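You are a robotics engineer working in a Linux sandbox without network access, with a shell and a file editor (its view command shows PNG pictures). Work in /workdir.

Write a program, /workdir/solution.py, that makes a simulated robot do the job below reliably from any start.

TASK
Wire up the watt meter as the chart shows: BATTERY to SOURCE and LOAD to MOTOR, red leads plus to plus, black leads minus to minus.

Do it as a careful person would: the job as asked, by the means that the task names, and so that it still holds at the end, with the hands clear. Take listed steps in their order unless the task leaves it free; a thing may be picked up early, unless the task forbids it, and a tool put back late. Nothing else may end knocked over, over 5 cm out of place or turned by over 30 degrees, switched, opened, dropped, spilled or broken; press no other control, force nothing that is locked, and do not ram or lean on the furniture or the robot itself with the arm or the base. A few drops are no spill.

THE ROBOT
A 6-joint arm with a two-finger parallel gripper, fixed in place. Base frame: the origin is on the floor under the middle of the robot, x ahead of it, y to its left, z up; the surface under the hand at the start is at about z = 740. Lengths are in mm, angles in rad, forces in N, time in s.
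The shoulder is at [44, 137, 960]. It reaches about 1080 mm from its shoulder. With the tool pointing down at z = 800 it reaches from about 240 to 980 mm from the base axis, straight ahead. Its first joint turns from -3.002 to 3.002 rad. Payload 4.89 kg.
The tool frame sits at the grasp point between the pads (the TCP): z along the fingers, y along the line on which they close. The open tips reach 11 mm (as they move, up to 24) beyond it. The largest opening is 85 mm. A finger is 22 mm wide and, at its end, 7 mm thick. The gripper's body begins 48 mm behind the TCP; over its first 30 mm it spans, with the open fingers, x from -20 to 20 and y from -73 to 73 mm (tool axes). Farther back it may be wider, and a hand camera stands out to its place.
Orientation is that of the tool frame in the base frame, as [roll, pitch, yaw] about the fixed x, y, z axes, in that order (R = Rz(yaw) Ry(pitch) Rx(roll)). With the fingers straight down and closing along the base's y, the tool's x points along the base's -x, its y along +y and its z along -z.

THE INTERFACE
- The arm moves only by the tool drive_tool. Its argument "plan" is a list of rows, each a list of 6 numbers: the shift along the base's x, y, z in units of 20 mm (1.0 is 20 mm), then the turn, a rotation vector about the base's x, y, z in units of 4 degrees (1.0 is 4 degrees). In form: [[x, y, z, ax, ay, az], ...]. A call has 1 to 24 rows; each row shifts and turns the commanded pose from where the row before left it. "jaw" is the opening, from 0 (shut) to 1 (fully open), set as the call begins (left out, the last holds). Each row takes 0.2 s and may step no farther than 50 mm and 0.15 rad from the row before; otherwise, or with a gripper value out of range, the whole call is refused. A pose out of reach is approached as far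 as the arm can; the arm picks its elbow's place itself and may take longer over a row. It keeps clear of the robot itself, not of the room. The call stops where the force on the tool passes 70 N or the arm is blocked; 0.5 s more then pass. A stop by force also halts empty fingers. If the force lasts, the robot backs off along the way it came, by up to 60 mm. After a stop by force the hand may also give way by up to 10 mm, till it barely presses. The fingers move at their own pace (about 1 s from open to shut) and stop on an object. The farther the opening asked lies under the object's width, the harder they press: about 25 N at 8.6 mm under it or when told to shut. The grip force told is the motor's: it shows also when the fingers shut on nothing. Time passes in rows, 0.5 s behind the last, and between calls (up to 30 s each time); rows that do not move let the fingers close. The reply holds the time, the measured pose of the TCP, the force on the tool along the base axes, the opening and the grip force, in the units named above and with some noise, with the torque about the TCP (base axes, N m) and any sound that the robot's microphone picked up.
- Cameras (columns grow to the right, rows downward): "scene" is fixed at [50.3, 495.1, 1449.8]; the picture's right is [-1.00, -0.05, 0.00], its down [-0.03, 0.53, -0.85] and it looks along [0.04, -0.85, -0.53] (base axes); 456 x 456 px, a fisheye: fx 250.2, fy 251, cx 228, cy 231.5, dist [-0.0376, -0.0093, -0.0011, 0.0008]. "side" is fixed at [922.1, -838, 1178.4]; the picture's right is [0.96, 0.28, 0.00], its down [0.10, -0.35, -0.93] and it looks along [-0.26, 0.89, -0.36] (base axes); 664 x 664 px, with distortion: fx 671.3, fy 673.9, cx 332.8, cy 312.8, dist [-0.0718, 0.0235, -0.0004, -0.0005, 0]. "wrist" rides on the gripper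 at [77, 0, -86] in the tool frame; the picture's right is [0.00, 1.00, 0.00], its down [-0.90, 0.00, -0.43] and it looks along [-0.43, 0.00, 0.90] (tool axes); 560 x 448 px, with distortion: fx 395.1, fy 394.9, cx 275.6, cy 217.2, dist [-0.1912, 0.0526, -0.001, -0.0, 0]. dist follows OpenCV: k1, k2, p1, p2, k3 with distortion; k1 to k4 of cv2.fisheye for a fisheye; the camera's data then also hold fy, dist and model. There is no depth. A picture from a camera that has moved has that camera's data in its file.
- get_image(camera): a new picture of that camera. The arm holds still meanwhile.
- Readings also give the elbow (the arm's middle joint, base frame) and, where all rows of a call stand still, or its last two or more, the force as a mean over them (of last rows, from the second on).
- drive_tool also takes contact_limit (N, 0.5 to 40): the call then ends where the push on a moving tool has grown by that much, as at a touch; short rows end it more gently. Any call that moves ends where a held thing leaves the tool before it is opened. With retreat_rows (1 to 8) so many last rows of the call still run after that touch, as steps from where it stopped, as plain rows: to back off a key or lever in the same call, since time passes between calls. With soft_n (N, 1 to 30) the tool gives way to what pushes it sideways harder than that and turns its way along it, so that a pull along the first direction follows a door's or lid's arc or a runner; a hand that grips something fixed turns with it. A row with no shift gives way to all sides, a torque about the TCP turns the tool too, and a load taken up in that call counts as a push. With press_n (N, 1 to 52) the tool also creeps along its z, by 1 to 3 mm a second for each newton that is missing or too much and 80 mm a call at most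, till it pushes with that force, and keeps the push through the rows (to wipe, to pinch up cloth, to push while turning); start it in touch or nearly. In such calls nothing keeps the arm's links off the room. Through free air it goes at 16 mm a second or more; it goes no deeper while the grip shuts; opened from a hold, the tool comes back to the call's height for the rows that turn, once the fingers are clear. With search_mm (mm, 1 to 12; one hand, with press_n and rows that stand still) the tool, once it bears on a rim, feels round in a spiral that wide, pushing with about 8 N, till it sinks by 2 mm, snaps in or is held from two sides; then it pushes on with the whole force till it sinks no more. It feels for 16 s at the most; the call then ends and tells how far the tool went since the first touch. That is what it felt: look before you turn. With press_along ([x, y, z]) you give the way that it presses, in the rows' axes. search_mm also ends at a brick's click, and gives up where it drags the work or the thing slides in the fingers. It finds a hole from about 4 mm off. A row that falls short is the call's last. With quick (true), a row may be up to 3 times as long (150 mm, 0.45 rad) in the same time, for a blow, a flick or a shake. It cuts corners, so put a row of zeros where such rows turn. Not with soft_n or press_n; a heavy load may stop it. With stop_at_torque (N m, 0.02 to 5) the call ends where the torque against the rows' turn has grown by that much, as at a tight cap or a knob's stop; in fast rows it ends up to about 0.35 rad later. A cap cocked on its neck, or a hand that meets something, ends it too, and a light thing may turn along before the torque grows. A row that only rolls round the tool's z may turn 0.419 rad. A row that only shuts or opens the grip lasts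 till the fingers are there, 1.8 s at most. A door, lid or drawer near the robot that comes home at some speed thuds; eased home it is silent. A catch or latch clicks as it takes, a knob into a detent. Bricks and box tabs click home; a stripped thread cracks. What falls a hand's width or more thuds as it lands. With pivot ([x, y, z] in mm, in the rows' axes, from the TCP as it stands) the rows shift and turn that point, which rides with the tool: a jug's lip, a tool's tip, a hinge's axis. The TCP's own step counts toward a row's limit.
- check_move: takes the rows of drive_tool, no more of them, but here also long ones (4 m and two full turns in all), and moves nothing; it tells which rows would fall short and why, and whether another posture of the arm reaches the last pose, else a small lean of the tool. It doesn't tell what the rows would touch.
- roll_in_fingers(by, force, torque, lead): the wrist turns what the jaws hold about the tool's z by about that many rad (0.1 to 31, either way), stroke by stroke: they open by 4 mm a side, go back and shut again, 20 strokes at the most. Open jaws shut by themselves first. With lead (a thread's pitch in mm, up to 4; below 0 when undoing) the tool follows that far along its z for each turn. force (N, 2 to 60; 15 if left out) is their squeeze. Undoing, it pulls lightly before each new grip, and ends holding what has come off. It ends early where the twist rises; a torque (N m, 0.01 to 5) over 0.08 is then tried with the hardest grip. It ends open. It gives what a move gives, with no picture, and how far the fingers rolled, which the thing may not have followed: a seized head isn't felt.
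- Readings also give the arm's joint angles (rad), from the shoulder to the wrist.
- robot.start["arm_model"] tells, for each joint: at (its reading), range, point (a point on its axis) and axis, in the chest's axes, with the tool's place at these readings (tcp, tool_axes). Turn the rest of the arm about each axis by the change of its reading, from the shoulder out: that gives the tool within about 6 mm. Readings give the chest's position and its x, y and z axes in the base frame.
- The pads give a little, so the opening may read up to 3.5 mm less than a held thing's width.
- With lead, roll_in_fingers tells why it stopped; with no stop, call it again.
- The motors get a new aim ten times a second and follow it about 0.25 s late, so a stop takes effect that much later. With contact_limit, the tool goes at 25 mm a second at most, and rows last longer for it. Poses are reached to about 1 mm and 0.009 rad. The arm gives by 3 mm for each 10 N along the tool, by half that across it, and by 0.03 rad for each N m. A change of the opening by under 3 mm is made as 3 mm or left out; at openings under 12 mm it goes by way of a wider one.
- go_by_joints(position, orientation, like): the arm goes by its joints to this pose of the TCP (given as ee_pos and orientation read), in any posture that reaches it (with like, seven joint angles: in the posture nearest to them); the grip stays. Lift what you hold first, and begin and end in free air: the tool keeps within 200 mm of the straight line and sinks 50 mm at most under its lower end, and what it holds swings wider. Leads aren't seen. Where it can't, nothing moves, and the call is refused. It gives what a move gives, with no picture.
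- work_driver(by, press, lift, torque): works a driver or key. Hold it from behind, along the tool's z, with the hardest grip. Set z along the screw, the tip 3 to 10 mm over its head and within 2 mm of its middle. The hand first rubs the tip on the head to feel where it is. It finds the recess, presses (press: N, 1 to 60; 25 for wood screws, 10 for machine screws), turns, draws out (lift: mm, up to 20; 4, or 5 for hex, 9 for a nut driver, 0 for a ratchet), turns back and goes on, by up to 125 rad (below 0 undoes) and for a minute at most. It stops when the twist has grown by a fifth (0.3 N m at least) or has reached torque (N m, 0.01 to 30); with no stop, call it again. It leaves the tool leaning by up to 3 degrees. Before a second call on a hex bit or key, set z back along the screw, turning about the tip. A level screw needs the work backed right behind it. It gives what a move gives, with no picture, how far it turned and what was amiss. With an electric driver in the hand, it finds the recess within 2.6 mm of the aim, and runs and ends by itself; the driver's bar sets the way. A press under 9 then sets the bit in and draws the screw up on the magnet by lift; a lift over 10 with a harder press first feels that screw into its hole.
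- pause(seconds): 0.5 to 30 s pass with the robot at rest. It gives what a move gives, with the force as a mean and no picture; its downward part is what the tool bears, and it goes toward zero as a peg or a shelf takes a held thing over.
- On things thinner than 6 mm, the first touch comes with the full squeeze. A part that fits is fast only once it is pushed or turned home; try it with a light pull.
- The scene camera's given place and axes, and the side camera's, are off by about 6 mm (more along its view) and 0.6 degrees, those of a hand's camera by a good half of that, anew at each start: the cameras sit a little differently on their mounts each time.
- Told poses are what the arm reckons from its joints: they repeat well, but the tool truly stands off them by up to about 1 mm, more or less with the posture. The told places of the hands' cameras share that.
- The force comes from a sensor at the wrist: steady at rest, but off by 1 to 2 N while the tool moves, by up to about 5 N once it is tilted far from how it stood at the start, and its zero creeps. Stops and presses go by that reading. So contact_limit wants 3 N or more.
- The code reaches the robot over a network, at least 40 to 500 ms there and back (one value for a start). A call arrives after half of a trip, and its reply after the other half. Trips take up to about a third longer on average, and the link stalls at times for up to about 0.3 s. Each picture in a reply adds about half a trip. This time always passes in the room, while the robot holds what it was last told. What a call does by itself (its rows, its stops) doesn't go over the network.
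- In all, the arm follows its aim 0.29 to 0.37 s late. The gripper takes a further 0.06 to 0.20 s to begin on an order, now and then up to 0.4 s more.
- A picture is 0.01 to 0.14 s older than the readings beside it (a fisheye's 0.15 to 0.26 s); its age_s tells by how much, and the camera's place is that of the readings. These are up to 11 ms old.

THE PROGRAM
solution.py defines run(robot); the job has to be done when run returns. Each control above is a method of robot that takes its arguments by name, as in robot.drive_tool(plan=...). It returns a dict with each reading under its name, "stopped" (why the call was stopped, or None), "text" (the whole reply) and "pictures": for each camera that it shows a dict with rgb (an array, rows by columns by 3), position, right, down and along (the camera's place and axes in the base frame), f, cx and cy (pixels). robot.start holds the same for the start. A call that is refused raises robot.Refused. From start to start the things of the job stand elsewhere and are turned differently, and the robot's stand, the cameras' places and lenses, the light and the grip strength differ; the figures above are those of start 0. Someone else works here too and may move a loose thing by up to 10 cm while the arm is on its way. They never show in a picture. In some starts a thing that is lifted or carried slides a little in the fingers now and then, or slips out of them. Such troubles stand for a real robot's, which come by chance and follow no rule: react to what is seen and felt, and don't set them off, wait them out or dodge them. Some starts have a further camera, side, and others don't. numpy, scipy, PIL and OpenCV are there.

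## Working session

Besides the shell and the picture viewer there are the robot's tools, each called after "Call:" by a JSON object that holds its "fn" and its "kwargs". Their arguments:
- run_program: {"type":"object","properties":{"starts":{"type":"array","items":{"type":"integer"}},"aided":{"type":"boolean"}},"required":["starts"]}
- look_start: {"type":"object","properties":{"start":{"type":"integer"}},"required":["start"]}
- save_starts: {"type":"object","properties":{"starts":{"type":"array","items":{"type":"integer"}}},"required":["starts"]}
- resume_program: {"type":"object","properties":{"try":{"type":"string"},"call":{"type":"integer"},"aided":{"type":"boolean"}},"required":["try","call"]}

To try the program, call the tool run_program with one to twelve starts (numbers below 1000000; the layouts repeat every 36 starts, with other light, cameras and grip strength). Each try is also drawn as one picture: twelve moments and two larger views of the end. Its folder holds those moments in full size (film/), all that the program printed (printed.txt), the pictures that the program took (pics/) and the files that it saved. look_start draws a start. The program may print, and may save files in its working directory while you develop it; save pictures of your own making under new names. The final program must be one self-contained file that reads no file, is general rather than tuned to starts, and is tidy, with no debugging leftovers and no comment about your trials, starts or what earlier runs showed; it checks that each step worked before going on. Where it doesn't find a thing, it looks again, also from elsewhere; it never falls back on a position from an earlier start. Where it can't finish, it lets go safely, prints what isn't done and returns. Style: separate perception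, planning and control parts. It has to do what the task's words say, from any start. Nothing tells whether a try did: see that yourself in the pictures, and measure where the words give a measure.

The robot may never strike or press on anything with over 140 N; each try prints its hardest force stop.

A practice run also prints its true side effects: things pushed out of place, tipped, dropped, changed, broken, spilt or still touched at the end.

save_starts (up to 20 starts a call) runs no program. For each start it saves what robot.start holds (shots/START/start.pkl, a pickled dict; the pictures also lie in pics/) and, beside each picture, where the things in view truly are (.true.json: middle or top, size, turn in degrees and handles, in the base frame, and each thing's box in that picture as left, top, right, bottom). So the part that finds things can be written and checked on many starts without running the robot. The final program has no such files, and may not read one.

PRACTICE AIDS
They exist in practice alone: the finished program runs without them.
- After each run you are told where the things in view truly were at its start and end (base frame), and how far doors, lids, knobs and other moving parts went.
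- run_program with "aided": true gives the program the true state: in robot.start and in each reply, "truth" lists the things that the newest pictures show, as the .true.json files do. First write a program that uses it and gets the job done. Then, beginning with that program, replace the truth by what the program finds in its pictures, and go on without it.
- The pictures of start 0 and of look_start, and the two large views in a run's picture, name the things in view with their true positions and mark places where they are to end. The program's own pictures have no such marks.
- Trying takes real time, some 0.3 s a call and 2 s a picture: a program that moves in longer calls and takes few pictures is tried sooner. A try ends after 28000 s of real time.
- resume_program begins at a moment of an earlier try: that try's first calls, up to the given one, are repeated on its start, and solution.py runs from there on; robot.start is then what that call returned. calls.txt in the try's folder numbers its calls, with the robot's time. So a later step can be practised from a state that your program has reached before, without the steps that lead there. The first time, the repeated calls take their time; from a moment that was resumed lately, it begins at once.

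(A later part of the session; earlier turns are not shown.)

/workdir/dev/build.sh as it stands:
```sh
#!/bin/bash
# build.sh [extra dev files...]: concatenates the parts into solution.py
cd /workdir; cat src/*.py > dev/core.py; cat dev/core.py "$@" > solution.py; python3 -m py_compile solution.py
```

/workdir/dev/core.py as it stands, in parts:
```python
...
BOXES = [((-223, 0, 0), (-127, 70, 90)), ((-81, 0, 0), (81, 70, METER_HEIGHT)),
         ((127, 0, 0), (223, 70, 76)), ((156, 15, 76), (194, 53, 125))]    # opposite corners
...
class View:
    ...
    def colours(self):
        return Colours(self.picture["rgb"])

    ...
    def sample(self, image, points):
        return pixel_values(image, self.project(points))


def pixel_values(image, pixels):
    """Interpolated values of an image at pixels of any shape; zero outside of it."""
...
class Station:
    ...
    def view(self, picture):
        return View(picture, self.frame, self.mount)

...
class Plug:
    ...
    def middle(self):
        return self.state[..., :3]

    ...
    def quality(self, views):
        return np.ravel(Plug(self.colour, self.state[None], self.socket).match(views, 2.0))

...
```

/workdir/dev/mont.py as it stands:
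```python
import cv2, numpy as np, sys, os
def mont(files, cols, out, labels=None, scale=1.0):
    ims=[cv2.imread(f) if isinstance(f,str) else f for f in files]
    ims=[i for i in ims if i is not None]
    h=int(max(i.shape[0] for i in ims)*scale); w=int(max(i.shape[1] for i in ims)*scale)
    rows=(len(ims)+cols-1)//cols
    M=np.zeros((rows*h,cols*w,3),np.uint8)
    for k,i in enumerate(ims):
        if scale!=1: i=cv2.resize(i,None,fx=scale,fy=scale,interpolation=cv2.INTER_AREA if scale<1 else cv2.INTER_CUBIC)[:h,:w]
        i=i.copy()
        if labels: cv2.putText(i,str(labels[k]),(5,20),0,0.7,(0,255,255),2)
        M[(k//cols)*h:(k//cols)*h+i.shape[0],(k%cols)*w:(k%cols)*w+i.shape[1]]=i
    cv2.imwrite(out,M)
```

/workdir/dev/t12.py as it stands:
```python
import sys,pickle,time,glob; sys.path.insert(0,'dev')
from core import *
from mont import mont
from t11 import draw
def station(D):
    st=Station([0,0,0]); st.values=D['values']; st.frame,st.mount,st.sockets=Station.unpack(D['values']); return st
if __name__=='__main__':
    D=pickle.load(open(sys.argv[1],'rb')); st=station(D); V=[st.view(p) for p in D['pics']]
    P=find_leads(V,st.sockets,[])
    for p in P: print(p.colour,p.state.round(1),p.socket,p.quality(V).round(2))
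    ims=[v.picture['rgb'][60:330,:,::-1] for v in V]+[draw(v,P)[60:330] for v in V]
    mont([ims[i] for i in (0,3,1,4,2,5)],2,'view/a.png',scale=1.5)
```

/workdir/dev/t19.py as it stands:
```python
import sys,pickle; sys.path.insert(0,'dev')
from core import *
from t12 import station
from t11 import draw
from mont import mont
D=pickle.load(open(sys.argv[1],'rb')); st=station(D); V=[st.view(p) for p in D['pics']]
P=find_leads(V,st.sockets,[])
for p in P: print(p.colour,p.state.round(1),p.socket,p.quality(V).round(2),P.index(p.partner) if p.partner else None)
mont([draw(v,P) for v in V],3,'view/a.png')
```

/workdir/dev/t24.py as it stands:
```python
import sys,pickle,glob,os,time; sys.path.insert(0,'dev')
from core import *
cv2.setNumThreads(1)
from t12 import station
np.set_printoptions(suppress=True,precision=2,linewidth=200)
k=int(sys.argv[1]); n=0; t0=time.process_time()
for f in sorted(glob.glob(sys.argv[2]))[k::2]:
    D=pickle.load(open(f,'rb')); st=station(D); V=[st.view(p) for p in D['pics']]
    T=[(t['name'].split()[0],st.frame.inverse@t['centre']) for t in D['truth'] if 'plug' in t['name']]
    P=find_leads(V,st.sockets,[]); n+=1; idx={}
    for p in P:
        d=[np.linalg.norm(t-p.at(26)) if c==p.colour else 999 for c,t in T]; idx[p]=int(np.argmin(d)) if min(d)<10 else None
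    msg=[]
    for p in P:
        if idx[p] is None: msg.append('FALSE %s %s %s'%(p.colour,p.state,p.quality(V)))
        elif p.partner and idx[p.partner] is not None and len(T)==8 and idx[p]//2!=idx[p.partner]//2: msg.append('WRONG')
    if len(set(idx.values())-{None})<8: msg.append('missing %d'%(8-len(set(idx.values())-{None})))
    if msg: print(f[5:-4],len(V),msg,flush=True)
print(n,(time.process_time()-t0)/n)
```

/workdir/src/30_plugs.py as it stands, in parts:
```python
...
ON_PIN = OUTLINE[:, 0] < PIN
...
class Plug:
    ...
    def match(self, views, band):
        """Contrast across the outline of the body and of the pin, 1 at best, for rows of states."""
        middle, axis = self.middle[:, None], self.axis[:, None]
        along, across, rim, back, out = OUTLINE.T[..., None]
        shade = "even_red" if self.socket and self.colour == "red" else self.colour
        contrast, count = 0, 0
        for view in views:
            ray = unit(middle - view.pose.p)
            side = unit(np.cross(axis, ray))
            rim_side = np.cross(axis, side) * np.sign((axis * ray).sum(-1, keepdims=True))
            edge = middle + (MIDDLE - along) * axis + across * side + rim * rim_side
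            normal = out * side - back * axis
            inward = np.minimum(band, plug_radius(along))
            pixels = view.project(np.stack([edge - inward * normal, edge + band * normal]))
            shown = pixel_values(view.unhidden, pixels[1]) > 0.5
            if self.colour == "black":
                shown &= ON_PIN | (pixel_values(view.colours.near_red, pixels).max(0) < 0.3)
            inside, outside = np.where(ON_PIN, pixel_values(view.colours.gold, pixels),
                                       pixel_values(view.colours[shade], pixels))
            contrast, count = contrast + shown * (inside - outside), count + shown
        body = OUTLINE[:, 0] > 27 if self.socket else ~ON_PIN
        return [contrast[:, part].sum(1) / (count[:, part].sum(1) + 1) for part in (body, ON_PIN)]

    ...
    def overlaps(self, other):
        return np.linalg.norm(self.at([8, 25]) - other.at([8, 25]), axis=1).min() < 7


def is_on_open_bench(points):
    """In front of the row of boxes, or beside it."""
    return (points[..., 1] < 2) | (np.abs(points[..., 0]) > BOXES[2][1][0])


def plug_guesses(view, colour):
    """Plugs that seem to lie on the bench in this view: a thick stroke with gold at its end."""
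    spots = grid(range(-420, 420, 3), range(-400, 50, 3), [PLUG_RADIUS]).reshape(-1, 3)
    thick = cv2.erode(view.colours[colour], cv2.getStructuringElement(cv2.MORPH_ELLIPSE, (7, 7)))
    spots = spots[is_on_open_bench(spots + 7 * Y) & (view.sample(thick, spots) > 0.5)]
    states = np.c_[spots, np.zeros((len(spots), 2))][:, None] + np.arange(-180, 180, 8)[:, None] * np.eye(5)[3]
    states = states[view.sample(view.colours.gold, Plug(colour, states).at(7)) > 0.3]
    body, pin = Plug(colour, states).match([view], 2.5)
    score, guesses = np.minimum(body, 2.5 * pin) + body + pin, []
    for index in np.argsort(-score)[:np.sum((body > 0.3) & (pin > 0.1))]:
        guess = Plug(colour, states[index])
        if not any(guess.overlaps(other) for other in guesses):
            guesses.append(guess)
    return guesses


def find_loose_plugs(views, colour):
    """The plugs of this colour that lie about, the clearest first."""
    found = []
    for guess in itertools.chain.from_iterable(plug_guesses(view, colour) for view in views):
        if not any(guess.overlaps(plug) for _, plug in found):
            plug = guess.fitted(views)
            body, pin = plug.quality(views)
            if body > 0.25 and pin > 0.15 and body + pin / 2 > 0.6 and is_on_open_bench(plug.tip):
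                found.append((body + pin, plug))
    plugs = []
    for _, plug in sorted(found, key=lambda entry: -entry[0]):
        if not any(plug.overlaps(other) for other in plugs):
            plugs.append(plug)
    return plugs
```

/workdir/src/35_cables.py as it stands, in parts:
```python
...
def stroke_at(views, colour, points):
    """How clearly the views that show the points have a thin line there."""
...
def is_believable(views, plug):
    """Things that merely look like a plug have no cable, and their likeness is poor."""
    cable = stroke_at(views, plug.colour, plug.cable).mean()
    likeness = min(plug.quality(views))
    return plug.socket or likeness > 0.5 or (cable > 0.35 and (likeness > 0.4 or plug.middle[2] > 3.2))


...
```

View /workdir/view/a.png

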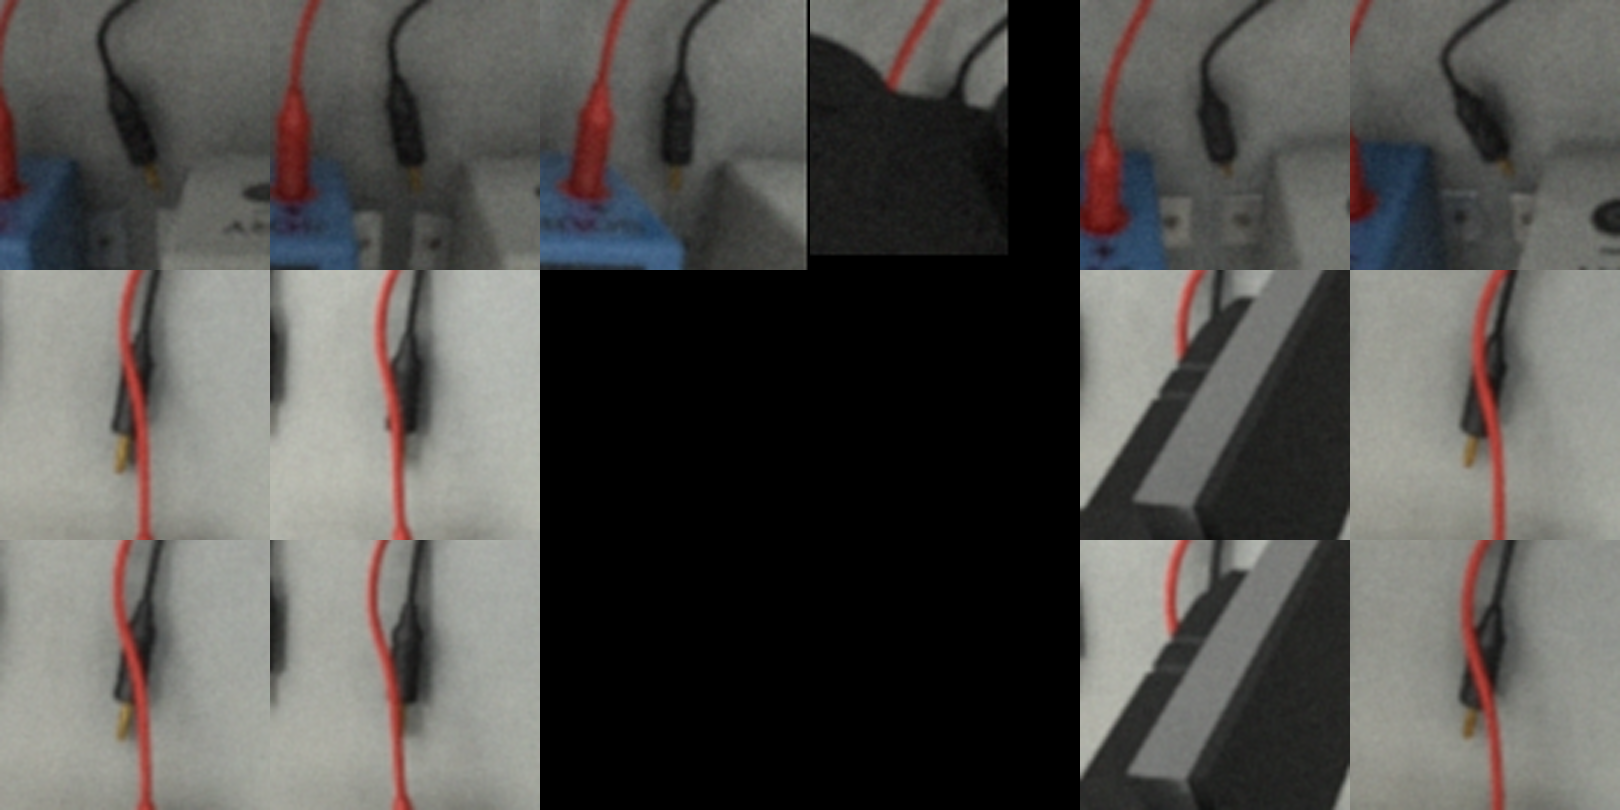

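```bash
cd /workdir; python3 - <<'E'
def sub(f,a,b):
    s=open(f).read(); assert s.count(a)==1,(f,a,s.count(a)); open(f,'w').write(s.replace(a,b))
f='src/30_plugs.py'
sub(f,'''def is_on_open_bench(points):
    """In front of the row of boxes, or beside it."""
    return (points[..., 1] < 2) | (np.abs(points[..., 0]) > BOXES[2][1][0])
''','''def is_outside_boxes(points):
    low, high = np.moveaxis(BOXES, 1, 0)[..., :2]
    return ~np.all((points[..., None, :2] > low + 2) & (points[..., None, :2] < high), -1).any(-1)
''')
sub(f,'''    thick = cv2.erode(view.colours[colour], cv2.getStructuringElement(cv2.MORPH_ELLIPSE, (7, 7)))
    spots = spots[is_on_open_bench(spots + 7 * Y) & (view.sample(thick, spots) > 0.5)]
''','''    disc = cv2.getStructuringElement(cv2.MORPH_ELLIPSE, (7, 7))
    thick = np.minimum(cv2.erode(view.colours.red + view.colours.black, disc), cv2.dilate(view.colours[colour], disc))
    spots = spots[is_outside_boxes(spots + 7 * Y) & (view.sample(thick, spots) > 0.5)]
''')
sub(f,"is_on_open_bench(plug.tip)","is_outside_boxes(plug.tip)")
E
dev/build.sh dev/hook.py; awk 'length>120{print FILENAME": "FNR}' src/*.py
export OMP_NUM_THREADS=1 OPENBLAS_NUM_THREADS=1; (timeout 570 python3 dev/t24.py 0 'runs/01[4-7]_*/s[0-9]*.pkl' > /tmp/o0 & timeout 570 python3 dev/t24.py 1 'runs/01[4-7]_*/s[0-9]*.pkl' >/tmp/o1; wait); sort /tmp/o0 /tmp/o1
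```

```text
014_start0/s01 3 ['FALSE black [  91.49 -123.63    2.    -31.62    8.12] [0.54 0.88]', 'missing 1']
014_start0/s02 3 ['FALSE black [  91.55 -123.98    2.25  -31.62    6.25] [0.56 0.86]', 'FALSE black [ 38.15 -94.42  -0.75 -29.12  15.  ] [0.51 0.89]', 'missing 2']
014_start0/s04 3 ['FALSE black [ 37.95 -94.27   0.   -30.38  11.88] [0.54 0.87]', 'missing 1']
014_start0/s05 3 ['FALSE black [ 37.95 -94.27  -1.25 -29.75  13.12] [0.5  0.91]', 'missing 1']
014_start1/s01 3 ['FALSE black [  95.09 -110.56    1.    -13.75    9.38] [0.6  0.92]', 'missing 1']
017_start18/s08 6 ['FALSE black [ 36.4  -69.6    5.75  42.88   0.  ] [0.59 0.81]', 'missing 1']
017_start18/s12 3 ['missing 1']
017_start18/s15 3 ['missing 1']
017_start33/s05 3 ['FALSE black [ 20.68 -82.15   4.5  -19.38   3.12] [0.39 0.8 ]', 'missing 1']
017_start33/s07 3 ['FALSE black [ 21.93 -82.97   9.75 -16.88  -8.75] [0.45 0.79]', 'missing 1']
017_start33/s08 3 ['FALSE black [ 20.69 -81.99   3.75 -20.     5.  ] [0.39 0.79]', 'missing 1']
215 1.8627782612930233
215 2.0242005778976746
```

```bash
cd /workdir; python3 - <<'E'
def sub(f,a,b):
    s=open(f).read(); assert s.count(a)==1,(f,a,s.count(a)); open(f,'w').write(s.replace(a,b))
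f='src/30_plugs.py'
sub(f,'''            shown = pixel_values(view.unhidden, pixels[1]) > 0.5
            if self.colour == "black":
                shown &= ON_PIN | (pixel_values(view.colours.near_red, pixels).max(0) < 0.3)
''','''            shown = clear = pixel_values(view.unhidden, pixels[1]) > 0.5
            if self.colour == "black":
                clear = shown & (ON_PIN | (pixel_values(view.colours.near_red, pixels).max(0) < 0.3))
''')
sub(f,"contrast + shown * (inside - outside), count + shown","contrast + clear * (inside - outside), count + 0.8 * clear + 0.2 * shown")
E
dev/build.sh dev/hook.py; awk 'length>120{print FILENAME": "FNR}' src/*.py
export OMP_NUM_THREADS=1 OPENBLAS_NUM_THREADS=1; (timeout 570 python3 dev/t24.py 0 'runs/01[4-7]_*/s[0-9]*.pkl' > /tmp/o0 & timeout 570 python3 dev/t24.py 1 'runs/01[4-7]_*/s[0-9]*.pkl' >/tmp/o1; wait); sort /tmp/o0 /tmp/o1
```

```text
016_start18/s18 3 ['missing 1']
016_start18/s19 3 ['missing 1']
016_start18/s20 3 ['missing 1']
017_start18/s07 3 ['missing 1']
017_start18/s12 3 ['missing 1']
017_start18/s15 3 ['missing 1']
017_start33/s05 3 ['FALSE black [ 20.68 -82.15   4.5  -19.38   3.12] [0.27 0.8 ]', 'missing 1']
017_start33/s06 3 ['FALSE black [ 20.85 -81.68   4.   -19.38   3.12] [0.25 0.81]', 'missing 1']
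017_start33/s08 3 ['FALSE black [ 20.69 -81.99   3.75 -20.     5.  ] [0.27 0.79]', 'missing 1']
215 1.9913928609906977
215 2.2362712260372093
```

```bash
cd /workdir; python3 - <<'E'
def sub(f,a,b):
    s=open(f).read(); assert s.count(a)==1,(f,a,s.count(a)); open(f,'w').write(s.replace(a,b))
f='src/30_plugs.py'
sub(f,'''            shown = clear = pixel_values(view.unhidden, pixels[1]) > 0.5
            if self.colour == "black":
                clear = shown & (ON_PIN | (pixel_values(view.colours.near_red, pixels).max(0) < 0.3))
''','''            shown = pixel_values(view.unhidden, pixels[1]) > 0.5
            if self.colour == "black":
                shown &= ON_PIN | (pixel_values(view.colours.near_red, pixels).max(0) < 0.3)
''')
sub(f,"contrast + clear * (inside - outside), count + 0.8 * clear + 0.2 * shown","contrast + shown * (inside - outside), count + shown")
sub(f,'''def find_loose_plugs(views, colour):
    """The plugs of this colour that lie about, the clearest first."""
''','''def find_loose_plugs(views, colour, known):
    """The plugs of this colour that lie about where no known plug is, the clearest first."""
''')
sub(f,'''    for _, plug in sorted(found, key=lambda entry: -entry[0]):
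        if not any(plug.overlaps(other) for other in plugs):
''','''    for _, plug in sorted(found, key=lambda entry: -entry[0]):
        taken = any(np.linalg.norm(plug.middle - other.middle) < 9 for other in known)
        if not taken and not any(plug.overlaps(other) for other in plugs):
''')
sub('src/35_cables.py',"find_loose_plugs(views, colour)","find_loose_plugs(views, colour, everything)")
E
dev/build.sh dev/hook.py; awk 'length>120{print FILENAME": "FNR}' src/*.py
export OMP_NUM_THREADS=1 OPENBLAS_NUM_THREADS=1; (timeout 570 python3 dev/t24.py 0 'runs/01[4-7]_*/s[0-9]*.pkl' > /tmp/o0 & timeout 570 python3 dev/t24.py 1 'runs/01[4-7]_*/s[0-9]*.pkl' >/tmp/o1; wait); sort /tmp/o0 /tmp/o1
```

```text
014_start0/s02 3 ['missing 1']
017_start18/s12 3 ['missing 1']
017_start18/s15 3 ['missing 1']
215 1.8089573320976746
215 1.9341783908139534
```

```bash
cd /workdir; python3 dev/t25.py runs/014_start0/s02.pkl; python3 dev/t19.py runs/014_start0/s02.pkl
```

```text
runs/014_start0/s02.pkl black [ -51.81 -120.27    6.97]
   guess [ -36. -136.    6.  -44.    0.] [0.39 0.66] -> [ -34.59 -135.62    7.    -42.12    1.88] [0.58 0.71]
   guess [ -54. -127.    6.    4.    0.] [0.15 0.9 ] -> [ -53.32 -125.95    3.      4.62    3.75] [0.27 0.81]
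   guess [ -36. -136.    6.  -44.    0.] [0.49 0.56] -> [ -34.59 -135.62    7.    -42.12    1.88] [0.58 0.71]
   guess [ -51. -130.    6.   12.    0.] [0.33 0.52] -> [ -52.23 -125.41    7.5     7.     -7.5 ] [0.32 0.82]
   guess [ -36. -136.    6.  -44.    0.] [0.53 0.77] -> [ -34.59 -135.62    7.    -42.12    1.88] [0.58 0.71]
   guess [ -42. -142.    6.  -44.    0.] [0.31 0.53] -> [ -34.51 -135.68    6.5   -42.12    2.5 ] [0.58 0.71]
   guess [ -54. -124.    6.    4.    0.] [0.35 0.52] -> [ -52.38 -125.64    6.5     7.12   -3.75] [0.32 0.81]
  best [ -52.31 -125.52    7.72    7.5    -6.88] [0.32 0.81] [array([0.17, 0.89]), array([0.35, 0.65]), array([0.39, 0.76])]
red [-61.9 -14.7  38.   -0.6   0. ] SOURCE + [0.7 0. ] 1
red [-183.8  -90.     7.5   52.6   -2.5] None [1.  0.9] 0
red [ 38.4 -94.3   6.  -29.1  -1.2] None [1.  0.9] 3
red [  92.5 -124.3    6.   -29.2   -1.9] None [1.  0.8] 2
black [162.4 -90.7   6.8  10.8  -4.4] None [0.7 0.9] 5
black [223.4 -77.4   5.8  12.   -1.2] None [0.6 0.9] 4
black [ -34.6 -135.6    7.   -42.1    1.9] None [0.6 0.7] None
```

View /workdir/view/a.png

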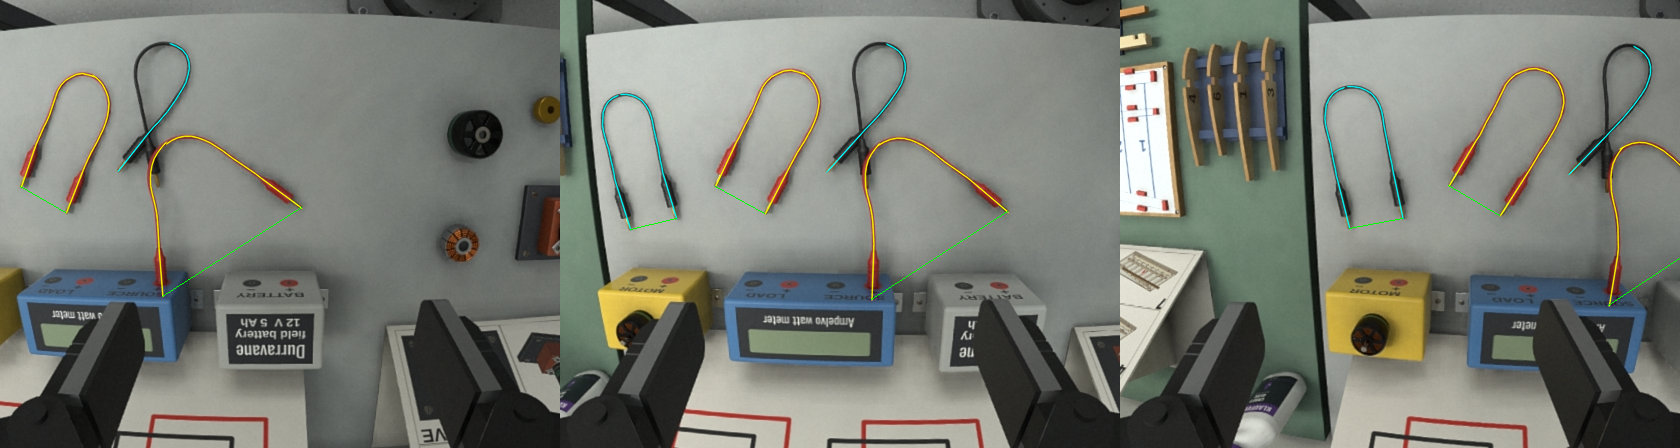

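```bash
cd /workdir; python3 - <<'E'
def sub(f,a,b):
    s=open(f).read(); assert s.count(a)==1,(f,a,s.count(a)); open(f,'w').write(s.replace(a,b))
sub('src/35_cables.py','''    """Things that merely look like a plug have no cable, and their likeness is poor."""
    cable = stroke_at(views, plug.colour, plug.cable).mean()
    likeness = min(plug.quality(views))
    return plug.socket or likeness > 0.5 or (cable > 0.35 and (likeness > 0.4 or plug.middle[2] > 3.2))
''','''    """A poor match counts only if a cable leaves it and it doesn't seem sunk into the bench."""
    body, pin = plug.quality(views)
    has_cable = stroke_at(views, plug.colour, plug.cable).mean() > 0.35
    return plug.socket or min(body, pin) > 0.5 or (has_cable and (body + pin > 1 or plug.middle[2] > 3.2))
''')
E
dev/build.sh dev/hook.py; awk 'length>120{print FILENAME": "FNR}' src/*.py;  python3 dev/t19.py runs/014_start0/s02.pkl | wc -l
```

```text
8
```

Call:
{"fn": "run_program", "kwargs": {"starts": [62,63,67,68,70,71,105,90,77,83,96,130], "aided": true}}

```text
start 62: the program ran to its end; ended at 504 s after 273 calls; force stops 0; side effects: none; picture: runs/018_start62/film.png
truly, at the start (base frame, mm): red test lead middle [507.0, -58.0, 743.0]; red banana plug middle [528.0, 26.0, 746.0], turned -36.0 degrees; red banana plug middle [578.0, -11.0, 746.0], turned -36.0 degrees; black test lead middle [648.0, -122.0, 743.0]; black banana plug middle [649.0, -35.0, 746.0], turned -22.0 degrees; black banana plug middle [706.0, -59.0, 746.0], turned -21.0 degrees; red test lead middle [674.0, -193.0, 744.0]; red banana plug middle [728.0, -127.0, 746.0], turned -59.0 degrees; red banana plug middle [757.0, -175.0, 746.0], turned -59.0 degrees; black test lead middle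 [736.0, -268.0, 743.0]; black banana plug middle [802.0, -212.0, 746.0], turned -71.0 degrees; black banana plug middle [823.0, -270.0, 746.0], turned -71.0 degrees; large motor bell middle [382.0, 141.0, 756.0], turned -45.0 degrees; copper stator middle [470.0, 223.0, 751.0], turned -45.0 degrees; brass nut middle [297.0, 184.0, 747.0], turned -45.0 degrees; burnt stator middle [233.0, 262.0, 751.0], turned -45.0 degrees
truly, at the end (base frame, mm): red test lead middle [617.0, 3.0, 769.0]; red banana plug middle [621.0, 103.0, 778.0], turned -45.0 degrees; red banana plug middle [714.0, 10.0, 778.0], turned -45.0 degrees; black test lead middle [641.0, -21.0, 767.0]; black banana plug middle [648.0, 76.0, 778.0], turned -45.0 degrees; black banana plug middle [741.0, -17.0, 778.0], turned -45.0 degrees; red test lead middle [771.0, -150.0, 767.0]; red banana plug middle [775.0, -51.0, 778.0], turned -45.0 degrees; red banana plug middle [868.0, -144.0, 778.0], turned -45.0 degrees; black test lead middle [795.0, -176.0, 768.0]; black banana plug middle [802.0, -78.0, 778.0], turned -45.0 degrees; black banana plug middle [895.0, -171.0, 778.0], turned -45.0 degrees; large motor bell middle [382.0, 141.0, 756.0], turned -45.0 degrees; copper stator middle [470.0, 223.0, 751.0], turned -45.0 degrees; wiring chart middle [887.0, 95.0, 873.0], turned -45.0 degrees; brass nut middle [297.0, 184.0, 747.0], turned -45.0 degrees
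All four leads are plugged in as the chart shows.

start 63: the program ran to its end; ended at 553 s after 304 calls; force stops 0; side effects: none; picture: runs/018_start63/film.png
truly, at the start (base frame, mm): red test lead middle [595.0, -22.0, 743.0]; red banana plug middle [588.0, 64.0, 746.0], turned -17.0 degrees; red banana plug middle [647.0, 46.0, 746.0], turned -17.0 degrees; black test lead middle [702.0, -147.0, 743.0]; black banana plug middle [705.0, -61.0, 746.0], turned -23.0 degrees; black banana plug middle [762.0, -85.0, 746.0], turned -23.0 degrees; red test lead middle [773.0, -212.0, 743.0]; red banana plug middle [801.0, -131.0, 746.0], turned -40.0 degrees; red banana plug middle [848.0, -171.0, 746.0], turned -40.0 degrees; black test lead middle [837.0, -270.0, 743.0]; black banana plug middle [871.0, -191.0, 746.0], turned -44.0 degrees; black banana plug middle [916.0, -234.0, 746.0], turned -44.0 degrees; burnt stator middle [304.0, 262.0, 751.0], turned -45.0 degrees; brass nut middle [368.0, 184.0, 747.0], turned -45.0 degrees; large motor bell middle [453.0, 141.0, 756.0], turned -45.0 degrees; leaflet middle [586.0, 459.0, 873.0], turned -45.0 degrees
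truly, at the end (base frame, mm): red test lead middle [688.0, 4.0, 769.0]; red banana plug middle [692.0, 103.0, 778.0], turned -45.0 degrees; red banana plug middle [785.0, 10.0, 778.0], turned -45.0 degrees; black test lead middle [712.0, -21.0, 767.0]; black banana plug middle [718.0, 76.0, 778.0], turned -45.0 degrees; black banana plug middle [812.0, -17.0, 778.0], turned -45.0 degrees; red test lead middle [842.0, -151.0, 768.0]; red banana plug middle [846.0, -51.0, 778.0], turned -45.0 degrees; red banana plug middle [939.0, -144.0, 778.0], turned -45.0 degrees; black test lead middle [866.0, -175.0, 767.0]; black banana plug middle [873.0, -78.0, 778.0], turned -45.0 degrees; black banana plug middle [966.0, -171.0, 778.0], turned -45.0 degrees; large motor bell middle [453.0, 141.0, 756.0], turned -45.0 degrees; copper stator middle [541.0, 223.0, 751.0], turned -45.0 degrees; wiring chart middle [957.0, 95.0, 873.0], turned -45.0 degrees; brass nut middle [368.0, 184.0, 747.0], turned -45.0 degrees
All four leads are plugged in as the chart shows.

start 67: the program ran to its end; ended at 553 s after 306 calls; force stops 0; side effects: none; picture: runs/018_start67/film.png
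truly, at the start (base frame, mm): red test lead middle [393.0, 330.0, 743.0]; red banana plug middle [342.0, 400.0, 746.0], turned 15.0 degrees; red banana plug middle [402.0, 415.0, 746.0], turned 15.0 degrees; black test lead middle [502.0, 298.0, 743.0]; black banana plug middle [448.0, 365.0, 746.0], turned 18.0 degrees; black banana plug middle [507.0, 384.0, 746.0], turned 18.0 degrees; red test lead middle [612.0, 294.0, 743.0]; red banana plug middle [566.0, 366.0, 746.0], turned 11.0 degrees; red banana plug middle [626.0, 378.0, 746.0], turned 11.0 degrees; black test lead middle [718.0, 298.0, 743.0]; black banana plug middle [698.0, 382.0, 746.0], turned -7.0 degrees; black banana plug middle [759.0, 374.0, 746.0], turned -7.0 degrees
truly, at the end (base frame, mm): red test lead middle [434.0, 388.0, 769.0]; red banana plug middle [366.0, 462.0, 778.0], turned 0.0 degrees; red banana plug middle [498.0, 462.0, 778.0], turned 0.0 degrees; black test lead middle [469.0, 388.0, 767.0]; black banana plug middle [404.0, 462.0, 778.0], turned 0.0 degrees; black banana plug middle [536.0, 462.0, 778.0], turned 0.0 degrees; red test lead middle [652.0, 388.0, 769.0]; red banana plug middle [584.0, 462.0, 778.0], turned 0.0 degrees; red banana plug middle [716.0, 462.0, 778.0], turned 0.0 degrees; black test lead middle [687.0, 388.0, 767.0]; black banana plug middle [622.0, 462.0, 778.0], turned 0.0 degrees; black banana plug middle [754.0, 462.0, 778.0], turned 0.0 degrees; wiring chart middle [560.0, 643.0, 873.0], turned 0.0 degrees; wing rib middle [859.0, 287.0, 758.0], turned 0.0 degrees; wing rib middle [893.0, 293.0, 758.0], turned 0.0 degrees; rib holder middle [910.0, 275.0, 746.0], turned 0.0 degrees
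All four leads are plugged in as the chart shows.

start 68: the program ran to its end; ended at 441 s after 278 calls; force stops 0; side effects: none; picture: runs/018_start68/film.png
truly, at the start (base frame, mm): red test lead middle [651.0, -84.0, 743.0]; red banana plug middle [669.0, 0.0, 746.0], turned -33.0 degrees; red banana plug middle [721.0, -34.0, 746.0], turned -33.0 degrees; black test lead middle [709.0, -189.0, 743.0]; black banana plug middle [728.0, -105.0, 746.0], turned -34.0 degrees; black banana plug middle [780.0, -139.0, 746.0], turned -34.0 degrees; red test lead middle [814.0, -230.0, 743.0]; red banana plug middle [831.0, -146.0, 746.0], turned -32.0 degrees; red banana plug middle [883.0, -179.0, 746.0], turned -32.0 degrees; black test lead middle [843.0, -315.0, 743.0]; black banana plug middle [890.0, -243.0, 746.0], turned -54.0 degrees; black banana plug middle [927.0, -293.0, 746.0], turned -54.0 degrees; copper stator middle [576.0, 187.0, 751.0], turned -45.0 degrees; large motor bell middle [488.0, 106.0, 756.0], turned -45.0 degrees; brass nut middle [403.0, 148.0, 747.0], turned -45.0 degrees; leaflet middle [621.0, 423.0, 873.0], turned -45.0 degrees
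truly, at the end (base frame, mm): red test lead middle [724.0, -32.0, 766.0]; red banana plug middle [727.0, 68.0, 778.0], turned -45.0 degrees; red banana plug middle [820.0, -26.0, 778.0], turned -45.0 degrees; black test lead middle [747.0, -57.0, 768.0]; black banana plug middle [754.0, 41.0, 778.0], turned -45.0 degrees; black banana plug middle [847.0, -52.0, 778.0], turned -45.0 degrees; red test lead middle [878.0, -186.0, 767.0]; red banana plug middle [881.0, -86.0, 778.0], turned -45.0 degrees; red banana plug middle [974.0, -180.0, 778.0], turned -45.0 degrees; black test lead middle [901.0, -211.0, 768.0]; black banana plug middle [908.0, -113.0, 778.0], turned -45.0 degrees; black banana plug middle [1001.0, -207.0, 778.0], turned -45.0 degrees; large motor bell middle [488.0, 106.0, 756.0], turned -45.0 degrees; copper stator middle [576.0, 187.0, 751.0], turned -45.0 degrees; wiring chart middle [993.0, 59.0, 873.0], turned -45.0 degrees; brass nut middle [403.0, 148.0, 747.0], turned -45.0 degrees
All four leads are plugged in as the chart shows.

start 70: the program ran to its end; ended at 659 s after 347 calls; force stops 0; side effects: none; picture: runs/018_start70/film.png
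truly, at the start (base frame, mm): red test lead middle [545.0, -57.0, 743.0]; red banana plug middle [543.0, 29.0, 746.0], turned -20.0 degrees; red banana plug middle [601.0, 8.0, 746.0], turned -20.0 degrees; black test lead middle [632.0, -98.0, 743.0]; black banana plug middle [671.0, -21.0, 746.0], turned -48.0 degrees; black banana plug middle [713.0, -67.0, 746.0], turned -48.0 degrees; red test lead middle [664.0, -215.0, 743.0]; red banana plug middle [672.0, -130.0, 746.0], turned -27.0 degrees; red banana plug middle [727.0, -158.0, 746.0], turned -27.0 degrees; black test lead middle [776.0, -229.0, 743.0]; black banana plug middle [826.0, -158.0, 746.0], turned -56.0 degrees; black banana plug middle [860.0, -210.0, 746.0], turned -56.0 degrees; copper stator middle [470.0, 223.0, 751.0], turned -45.0 degrees; large motor bell middle [382.0, 141.0, 756.0], turned -45.0 degrees; leaflet middle [515.0, 459.0, 873.0], turned -45.0 degrees; brass nut middle [297.0, 184.0, 747.0], turned -45.0 degrees
truly, at the end (base frame, mm): red test lead middle [617.0, 4.0, 768.0]; red banana plug middle [621.0, 103.0, 778.0], turned -45.0 degrees; red banana plug middle [714.0, 10.0, 778.0], turned -45.0 degrees; black test lead middle [641.0, -21.0, 766.0]; black banana plug middle [648.0, 76.0, 778.0], turned -45.0 degrees; black banana plug middle [741.0, -17.0, 778.0], turned -45.0 degrees; red test lead middle [771.0, -151.0, 769.0]; red banana plug middle [775.0, -51.0, 778.0], turned -45.0 degrees; red banana plug middle [868.0, -144.0, 778.0], turned -45.0 degrees; black test lead middle [795.0, -175.0, 767.0]; black banana plug middle [802.0, -78.0, 778.0], turned -45.0 degrees; black banana plug middle [895.0, -171.0, 778.0], turned -45.0 degrees; wiring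 chart middle [887.0, 95.0, 873.0], turned -45.0 degrees; wing rib middle [846.0, -369.0, 758.0], turned -45.0 degrees; wing rib middle [874.0, -389.0, 758.0], turned -45.0 degrees; rib holder middle [873.0, -414.0, 746.0], turned -45.0 degrees
All four leads are plugged in as the chart shows.

start 71: the program ran to its end; ended at 483 s after 293 calls; force stops 0; side effects: none; picture: runs/018_start71/film.png
truly, at the start (base frame, mm): red test lead middle [598.0, -92.0, 745.0]; red banana plug middle [628.0, -8.0, 746.0], turned -38.0 degrees; red banana plug middle [669.0, -52.0, 746.0], turned -38.0 degrees; black test lead middle [631.0, -150.0, 744.0]; black banana plug middle [695.0, -102.0, 746.0], turned -77.0 degrees; black banana plug middle [721.0, -154.0, 746.0], turned -74.0 degrees; red test lead middle [773.0, -215.0, 743.0]; red banana plug middle [799.0, -133.0, 746.0], turned -39.0 degrees; red banana plug middle [847.0, -172.0, 746.0], turned -39.0 degrees; black test lead middle [858.0, -326.0, 743.0]; black banana plug middle [892.0, -247.0, 746.0], turned -44.0 degrees; black banana plug middle [936.0, -290.0, 746.0], turned -44.0 degrees; large motor bell middle [453.0, 71.0, 756.0], turned -45.0 degrees; copper stator middle [541.0, 152.0, 751.0], turned -45.0 degrees; brass nut middle [368.0, 113.0, 747.0], turned -45.0 degrees; burnt stator middle [304.0, 191.0, 751.0], turned -45.0 degrees
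truly, at the end (base frame, mm): red test lead middle [688.0, -67.0, 766.0]; red banana plug middle [692.0, 32.0, 778.0], turned -45.0 degrees; red banana plug middle [785.0, -61.0, 778.0], turned -45.0 degrees; black test lead middle [717.0, -84.0, 774.0]; black banana plug middle [718.0, 5.0, 778.0], turned 135.0 degrees; black banana plug middle [812.0, -88.0, 778.0], turned 135.0 degrees; red test lead middle [842.0, -221.0, 767.0]; red banana plug middle [846.0, -122.0, 778.0], turned -45.0 degrees; red banana plug middle [939.0, -215.0, 778.0], turned -45.0 degrees; black test lead middle [866.0, -246.0, 768.0]; black banana plug middle [873.0, -149.0, 778.0], turned -45.0 degrees; black banana plug middle [966.0, -242.0, 778.0], turned -45.0 degrees; large motor bell middle [453.0, 71.0, 756.0], turned -45.0 degrees; copper stator middle [541.0, 152.0, 751.0], turned -45.0 degrees; wiring chart middle [956.0, 26.0, 873.0], turned -46.0 degrees; brass nut middle [368.0, 113.0, 747.0], turned -45.0 degrees
All four leads are plugged in as the chart shows.

start 105: the program ran to its end; ended at 599 s after 290 calls; force stops 0; side effects: none; picture: runs/018_start105/film.png
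truly, at the start (base frame, mm): red test lead middle [509.0, 227.0, 743.0]; red banana plug middle [494.0, 312.0, 746.0], turned -11.0 degrees; red banana plug middle [554.0, 300.0, 746.0], turned -11.0 degrees; black test lead middle [586.0, 307.0, 747.0]; black banana plug middle [555.0, 384.0, 746.0], turned 4.0 degrees; black banana plug middle [617.0, 388.0, 746.0], turned 4.0 degrees; red test lead middle [617.0, 315.0, 743.0]; red banana plug middle [586.0, 395.0, 746.0], turned 0.0 degrees; red banana plug middle [648.0, 395.0, 746.0], turned 0.0 degrees; black test lead middle [748.0, 320.0, 743.0]; black banana plug middle [708.0, 396.0, 746.0], turned 7.0 degrees; black banana plug middle [769.0, 404.0, 746.0], turned 7.0 degrees; leaflet middle [40.0, 639.0, 873.0], turned 0.0 degrees; copper stator middle [175.0, 440.0, 751.0], turned 0.0 degrees; large motor bell middle [170.0, 320.0, 756.0], turned 0.0 degrees; brass nut middle [80.0, 290.0, 747.0], turned 0.0 degrees
truly, at the end (base frame, mm): red test lead middle [440.0, 391.0, 767.0]; red banana plug middle [366.0, 462.0, 778.0], turned 0.0 degrees; red banana plug middle [498.0, 462.0, 778.0], turned 0.0 degrees; black test lead middle [462.0, 390.0, 766.0]; black banana plug middle [404.0, 462.0, 778.0], turned 0.0 degrees; black banana plug middle [536.0, 462.0, 778.0], turned -1.0 degrees; red test lead middle [652.0, 389.0, 768.0]; red banana plug middle [584.0, 462.0, 778.0], turned 0.0 degrees; red banana plug middle [716.0, 462.0, 778.0], turned 0.0 degrees; black test lead middle [686.0, 388.0, 766.0]; black banana plug middle [622.0, 462.0, 778.0], turned 0.0 degrees; black banana plug middle [754.0, 462.0, 778.0], turned 0.0 degrees; large motor bell middle [170.0, 320.0, 756.0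], turned 0.0 degrees; copper stator middle [175.0, 440.0, 751.0], turned 0.0 degrees; wiring chart middle [560.0, 643.0, 873.0], turned 0.0 degrees; brass nut middle [80.0, 290.0, 747.0], turned 0.0 degrees
All four leads are plugged in as the chart shows.

start 90: the program ran to its end; ended at 548 s after 287 calls; force stops 0; side effects: none; picture: runs/018_start90/film.png
truly, at the start (base frame, mm): red test lead middle [504.0, 78.0, 743.0]; red banana plug middle [580.0, 118.0, 746.0], turned -84.0 degrees; red banana plug middle [587.0, 56.0, 746.0], turned -84.0 degrees; black test lead middle [613.0, -78.0, 743.0]; black banana plug middle [670.0, -13.0, 746.0], turned -62.0 degrees; black banana plug middle [699.0, -67.0, 746.0], turned -62.0 degrees; red test lead middle [760.0, -132.0, 743.0]; red banana plug middle [776.0, -48.0, 746.0], turned -32.0 degrees; red banana plug middle [828.0, -81.0, 746.0], turned -32.0 degrees; black test lead middle [815.0, -234.0, 743.0]; black banana plug middle [864.0, -163.0, 746.0], turned -56.0 degrees; black banana plug middle [899.0, -214.0, 746.0], turned -56.0 degrees; large motor bell middle [417.0, 177.0, 756.0], turned -45.0 degrees; copper stator middle [506.0, 258.0, 751.0], turned -45.0 degrees; brass nut middle [332.0, 219.0, 747.0], turned -45.0 degrees; wiring chart middle [922.0, 130.0, 873.0], turned -45.0 degrees
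truly, at the end (base frame, mm): red test lead middle [652.0, 39.0, 769.0]; red banana plug middle [656.0, 139.0, 778.0], turned -45.0 degrees; red banana plug middle [750.0, 45.0, 778.0], turned -45.0 degrees; black test lead middle [676.0, 14.0, 767.0]; black banana plug middle [683.0, 112.0, 778.0], turned -45.0 degrees; black banana plug middle [776.0, 18.0, 778.0], turned -45.0 degrees; red test lead middle [807.0, -115.0, 767.0]; red banana plug middle [810.0, -16.0, 778.0], turned -45.0 degrees; red banana plug middle [904.0, -109.0, 778.0], turned -45.0 degrees; black test lead middle [830.0, -140.0, 768.0]; black banana plug middle [837.0, -42.0, 778.0], turned -45.0 degrees; black banana plug middle [931.0, -136.0, 778.0], turned -45.0 degrees; large motor bell middle [417.0, 177.0, 756.0], turned -45.0 degrees; copper stator middle [506.0, 258.0, 751.0], turned -45.0 degrees; wiring chart middle [922.0, 130.0, 873.0], turned -45.0 degrees; brass nut middle [332.0, 219.0, 747.0], turned -45.0 degrees
All four leads are plugged in as the chart shows.

start 77: the program ran to its end; ended at 543 s after 292 calls; force stops 0; side effects: none; picture: runs/018_start77/film.png
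truly, at the start (base frame, mm): red test lead middle [621.0, -86.0, 743.0]; red banana plug middle [650.0, -5.0, 746.0], turned -41.0 degrees; red banana plug middle [696.0, -45.0, 746.0], turned -41.0 degrees; black test lead middle [709.0, -159.0, 743.0]; black banana plug middle [760.0, -90.0, 746.0], turned -58.0 degrees; black banana plug middle [793.0, -142.0, 746.0], turned -58.0 degrees; red test lead middle [772.0, -294.0, 743.0]; red banana plug middle [801.0, -213.0, 746.0], turned -41.0 degrees; red banana plug middle [848.0, -254.0, 746.0], turned -41.0 degrees; black test lead middle [875.0, -379.0, 743.0]; black banana plug middle [883.0, -293.0, 746.0], turned -26.0 degrees; black banana plug middle [939.0, -321.0, 746.0], turned -26.0 degrees; large motor bell middle [488.0, 35.0, 756.0], turned -45.0 degrees; brass nut middle [403.0, 78.0, 747.0], turned -45.0 degrees
truly, at the end (base frame, mm): red test lead middle [723.0, -103.0, 769.0]; red banana plug middle [727.0, -3.0, 778.0], turned -45.0 degrees; red banana plug middle [820.0, -96.0, 778.0], turned -45.0 degrees; black test lead middle [747.0, -127.0, 767.0]; black banana plug middle [754.0, -30.0, 778.0], turned -45.0 degrees; black banana plug middle [847.0, -123.0, 778.0], turned -45.0 degrees; red test lead middle [877.0, -256.0, 767.0]; red banana plug middle [881.0, -157.0, 778.0], turned -45.0 degrees; red banana plug middle [974.0, -250.0, 778.0], turned -45.0 degrees; black test lead middle [901.0, -282.0, 769.0]; black banana plug middle [908.0, -184.0, 778.0], turned -45.0 degrees; black banana plug middle [1001.0, -277.0, 778.0], turned -45.0 degrees; large motor bell middle [488.0, 35.0, 756.0], turned -45.0 degrees; copper stator middle [576.0, 117.0, 751.0], turned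 -45.0 degrees; wiring chart middle [993.0, -12.0, 873.0], turned -45.0 degrees; brass nut middle [403.0, 78.0, 747.0], turned -45.0 degrees
All four leads are plugged in as the chart shows.

start 83: the program ran to its end; ended at 532 s after 289 calls; force stops 0; side effects: none; picture: runs/018_start83/film.png
truly, at the start (base frame, mm): red test lead middle [554.0, -25.0, 743.0]; red banana plug middle [611.0, 40.0, 746.0], turned -63.0 degrees; red banana plug middle [639.0, -15.0, 746.0], turned -63.0 degrees; black test lead middle [629.0, -178.0, 743.0]; black banana plug middle [688.0, -115.0, 746.0], turned -64.0 degrees; black banana plug middle [715.0, -171.0, 746.0], turned -64.0 degrees; red test lead middle [739.0, -246.0, 743.0]; red banana plug middle [777.0, -168.0, 746.0], turned -48.0 degrees; red banana plug middle [819.0, -214.0, 746.0], turned -48.0 degrees; black test lead middle [831.0, -323.0, 743.0]; black banana plug middle [882.0, -254.0, 746.0], turned -57.0 degrees; black banana plug middle [915.0, -306.0, 746.0], turned -57.0 degrees; large motor bell middle [453.0, 71.0, 756.0], turned -45.0 degrees; copper stator middle [541.0, 152.0, 751.0], turned -45.0 degrees; brass nut middle [368.0, 113.0, 747.0], turned -45.0 degrees
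truly, at the end (base frame, mm): red test lead middle [688.0, -67.0, 768.0]; red banana plug middle [691.0, 32.0, 778.0], turned -45.0 degrees; red banana plug middle [785.0, -61.0, 778.0], turned -45.0 degrees; black test lead middle [712.0, -92.0, 767.0]; black banana plug middle [718.0, 6.0, 778.0], turned -45.0 degrees; black banana plug middle [812.0, -88.0, 778.0], turned -45.0 degrees; red test lead middle [842.0, -221.0, 768.0]; red banana plug middle [846.0, -122.0, 778.0], turned -45.0 degrees; red banana plug middle [939.0, -215.0, 778.0], turned -45.0 degrees; black test lead middle [866.0, -246.0, 766.0]; black banana plug middle [873.0, -149.0, 778.0], turned -45.0 degrees; black banana plug middle [966.0, -242.0, 778.0], turned -45.0 degrees; large motor bell middle [453.0, 71.0, 756.0], turned -45.0 degrees; copper stator middle [541.0, 152.0, 751.0], turned -45.0 degrees; wiring chart middle [957.0, 24.0, 873.0], turned -45.0 degrees; brass nut middle [368.0, 113.0, 747.0], turned -45.0 degrees
All four leads are plugged in as the chart shows.

start 96: the program ran to its end; ended at 448 s after 272 calls; force stops 0; side effects: none; picture: runs/018_start96/film.png
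truly, at the start (base frame, mm): red test lead middle [406.0, 336.0, 743.0]; red banana plug middle [356.0, 406.0, 746.0], turned 14.0 degrees; red banana plug middle [416.0, 421.0, 746.0], turned 14.0 degrees; black test lead middle [583.0, 323.0, 743.0]; black banana plug middle [557.0, 405.0, 746.0], turned -3.0 degrees; black banana plug middle [618.0, 401.0, 746.0], turned -3.0 degrees; red test lead middle [706.0, 347.0, 743.0]; red banana plug middle [670.0, 426.0, 746.0], turned 3.0 degrees; red banana plug middle [732.0, 429.0, 746.0], turned 3.0 degrees; black test lead middle [734.0, 274.0, 744.0]; black banana plug middle [723.0, 360.0, 746.0], turned -13.0 degrees; black banana plug middle [783.0, 345.0, 746.0], turned -14.0 degrees; large motor bell middle [170.0, 320.0, 756.0], turned 0.0 degrees; copper stator middle [175.0, 440.0, 751.0], turned 0.0 degrees; brass nut middle [80.0, 290.0, 747.0], turned 0.0 degrees
truly, at the end (base frame, mm): red test lead middle [434.0, 389.0, 766.0]; red banana plug middle [366.0, 462.0, 778.0], turned 0.0 degrees; red banana plug middle [498.0, 462.0, 778.0], turned 0.0 degrees; black test lead middle [468.0, 388.0, 767.0]; black banana plug middle [404.0, 462.0, 778.0], turned 0.0 degrees; black banana plug middle [536.0, 462.0, 778.0], turned 0.0 degrees; red test lead middle [652.0, 390.0, 764.0]; red banana plug middle [584.0, 462.0, 778.0], turned 0.0 degrees; red banana plug middle [716.0, 462.0, 778.0], turned 0.0 degrees; black test lead middle [686.0, 388.0, 767.0]; black banana plug middle [622.0, 462.0, 778.0], turned 0.0 degrees; black banana plug middle [754.0, 462.0, 778.0], turned 0.0 degrees; large motor bell middle [170.0, 320.0, 756.0], turned 0.0 degrees; copper stator middle [175.0, 440.0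, 751.0], turned 0.0 degrees; wiring chart middle [559.0, 647.0, 873.0], turned 0.0 degrees; brass nut middle [80.0, 290.0, 747.0], turned 0.0 degrees
All four leads are plugged in as the chart shows.

start 130: the program ran to its end; ended at 447 s after 271 calls; force stops 0; side effects: none; picture: runs/018_start130/film.png
truly, at the start (base frame, mm): red test lead middle [501.0, 242.0, 743.0]; red banana plug middle [438.0, 300.0, 746.0], turned 26.0 degrees; red banana plug middle [494.0, 327.0, 746.0], turned 26.0 degrees; black test lead middle [590.0, 338.0, 743.0]; black banana plug middle [526.0, 396.0, 746.0], turned 26.0 degrees; black banana plug middle [582.0, 424.0, 746.0], turned 27.0 degrees; red test lead middle [642.0, 312.0, 744.0]; red banana plug middle [632.0, 397.0, 746.0], turned -14.0 degrees; red banana plug middle [693.0, 383.0, 746.0], turned -16.0 degrees; black test lead middle [812.0, 251.0, 743.0]; black banana plug middle [749.0, 310.0, 746.0], turned 26.0 degrees; black banana plug middle [805.0, 337.0, 746.0], turned 26.0 degrees; leaflet middle [90.0, 639.0, 873.0], turned 0.0 degrees; copper stator middle [225.0, 440.0, 751.0], turned 0.0 degrees; large motor bell middle [220.0, 320.0, 756.0], turned 0.0 degrees; brass nut middle [130.0, 290.0, 747.0], turned 0.0 degrees
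truly, at the end (base frame, mm): red test lead middle [484.0, 389.0, 768.0]; red banana plug middle [416.0, 462.0, 778.0], turned 0.0 degrees; red banana plug middle [548.0, 462.0, 778.0], turned 0.0 degrees; black test lead middle [518.0, 388.0, 767.0]; black banana plug middle [454.0, 462.0, 778.0], turned 0.0 degrees; black banana plug middle [586.0, 462.0, 778.0], turned 0.0 degrees; red test lead middle [702.0, 389.0, 767.0]; red banana plug middle [634.0, 462.0, 778.0], turned 0.0 degrees; red banana plug middle [766.0, 462.0, 778.0], turned 0.0 degrees; black test lead middle [736.0, 388.0, 768.0]; black banana plug middle [672.0, 462.0, 778.0], turned 0.0 degrees; black banana plug middle [804.0, 462.0, 778.0], turned 0.0 degrees; large motor bell middle [220.0, 320.0, 756.0], turned 0.0 degrees; copper stator middle [225.0, 440.0, 751.0], turned 0.0 degrees; wiring chart middle [610.0, 643.0, 873.0], turned 0.0 degrees; brass nut middle [130.0, 290.0, 747.0], turned 0.0 degrees
All four leads are plugged in as the chart shows.
```

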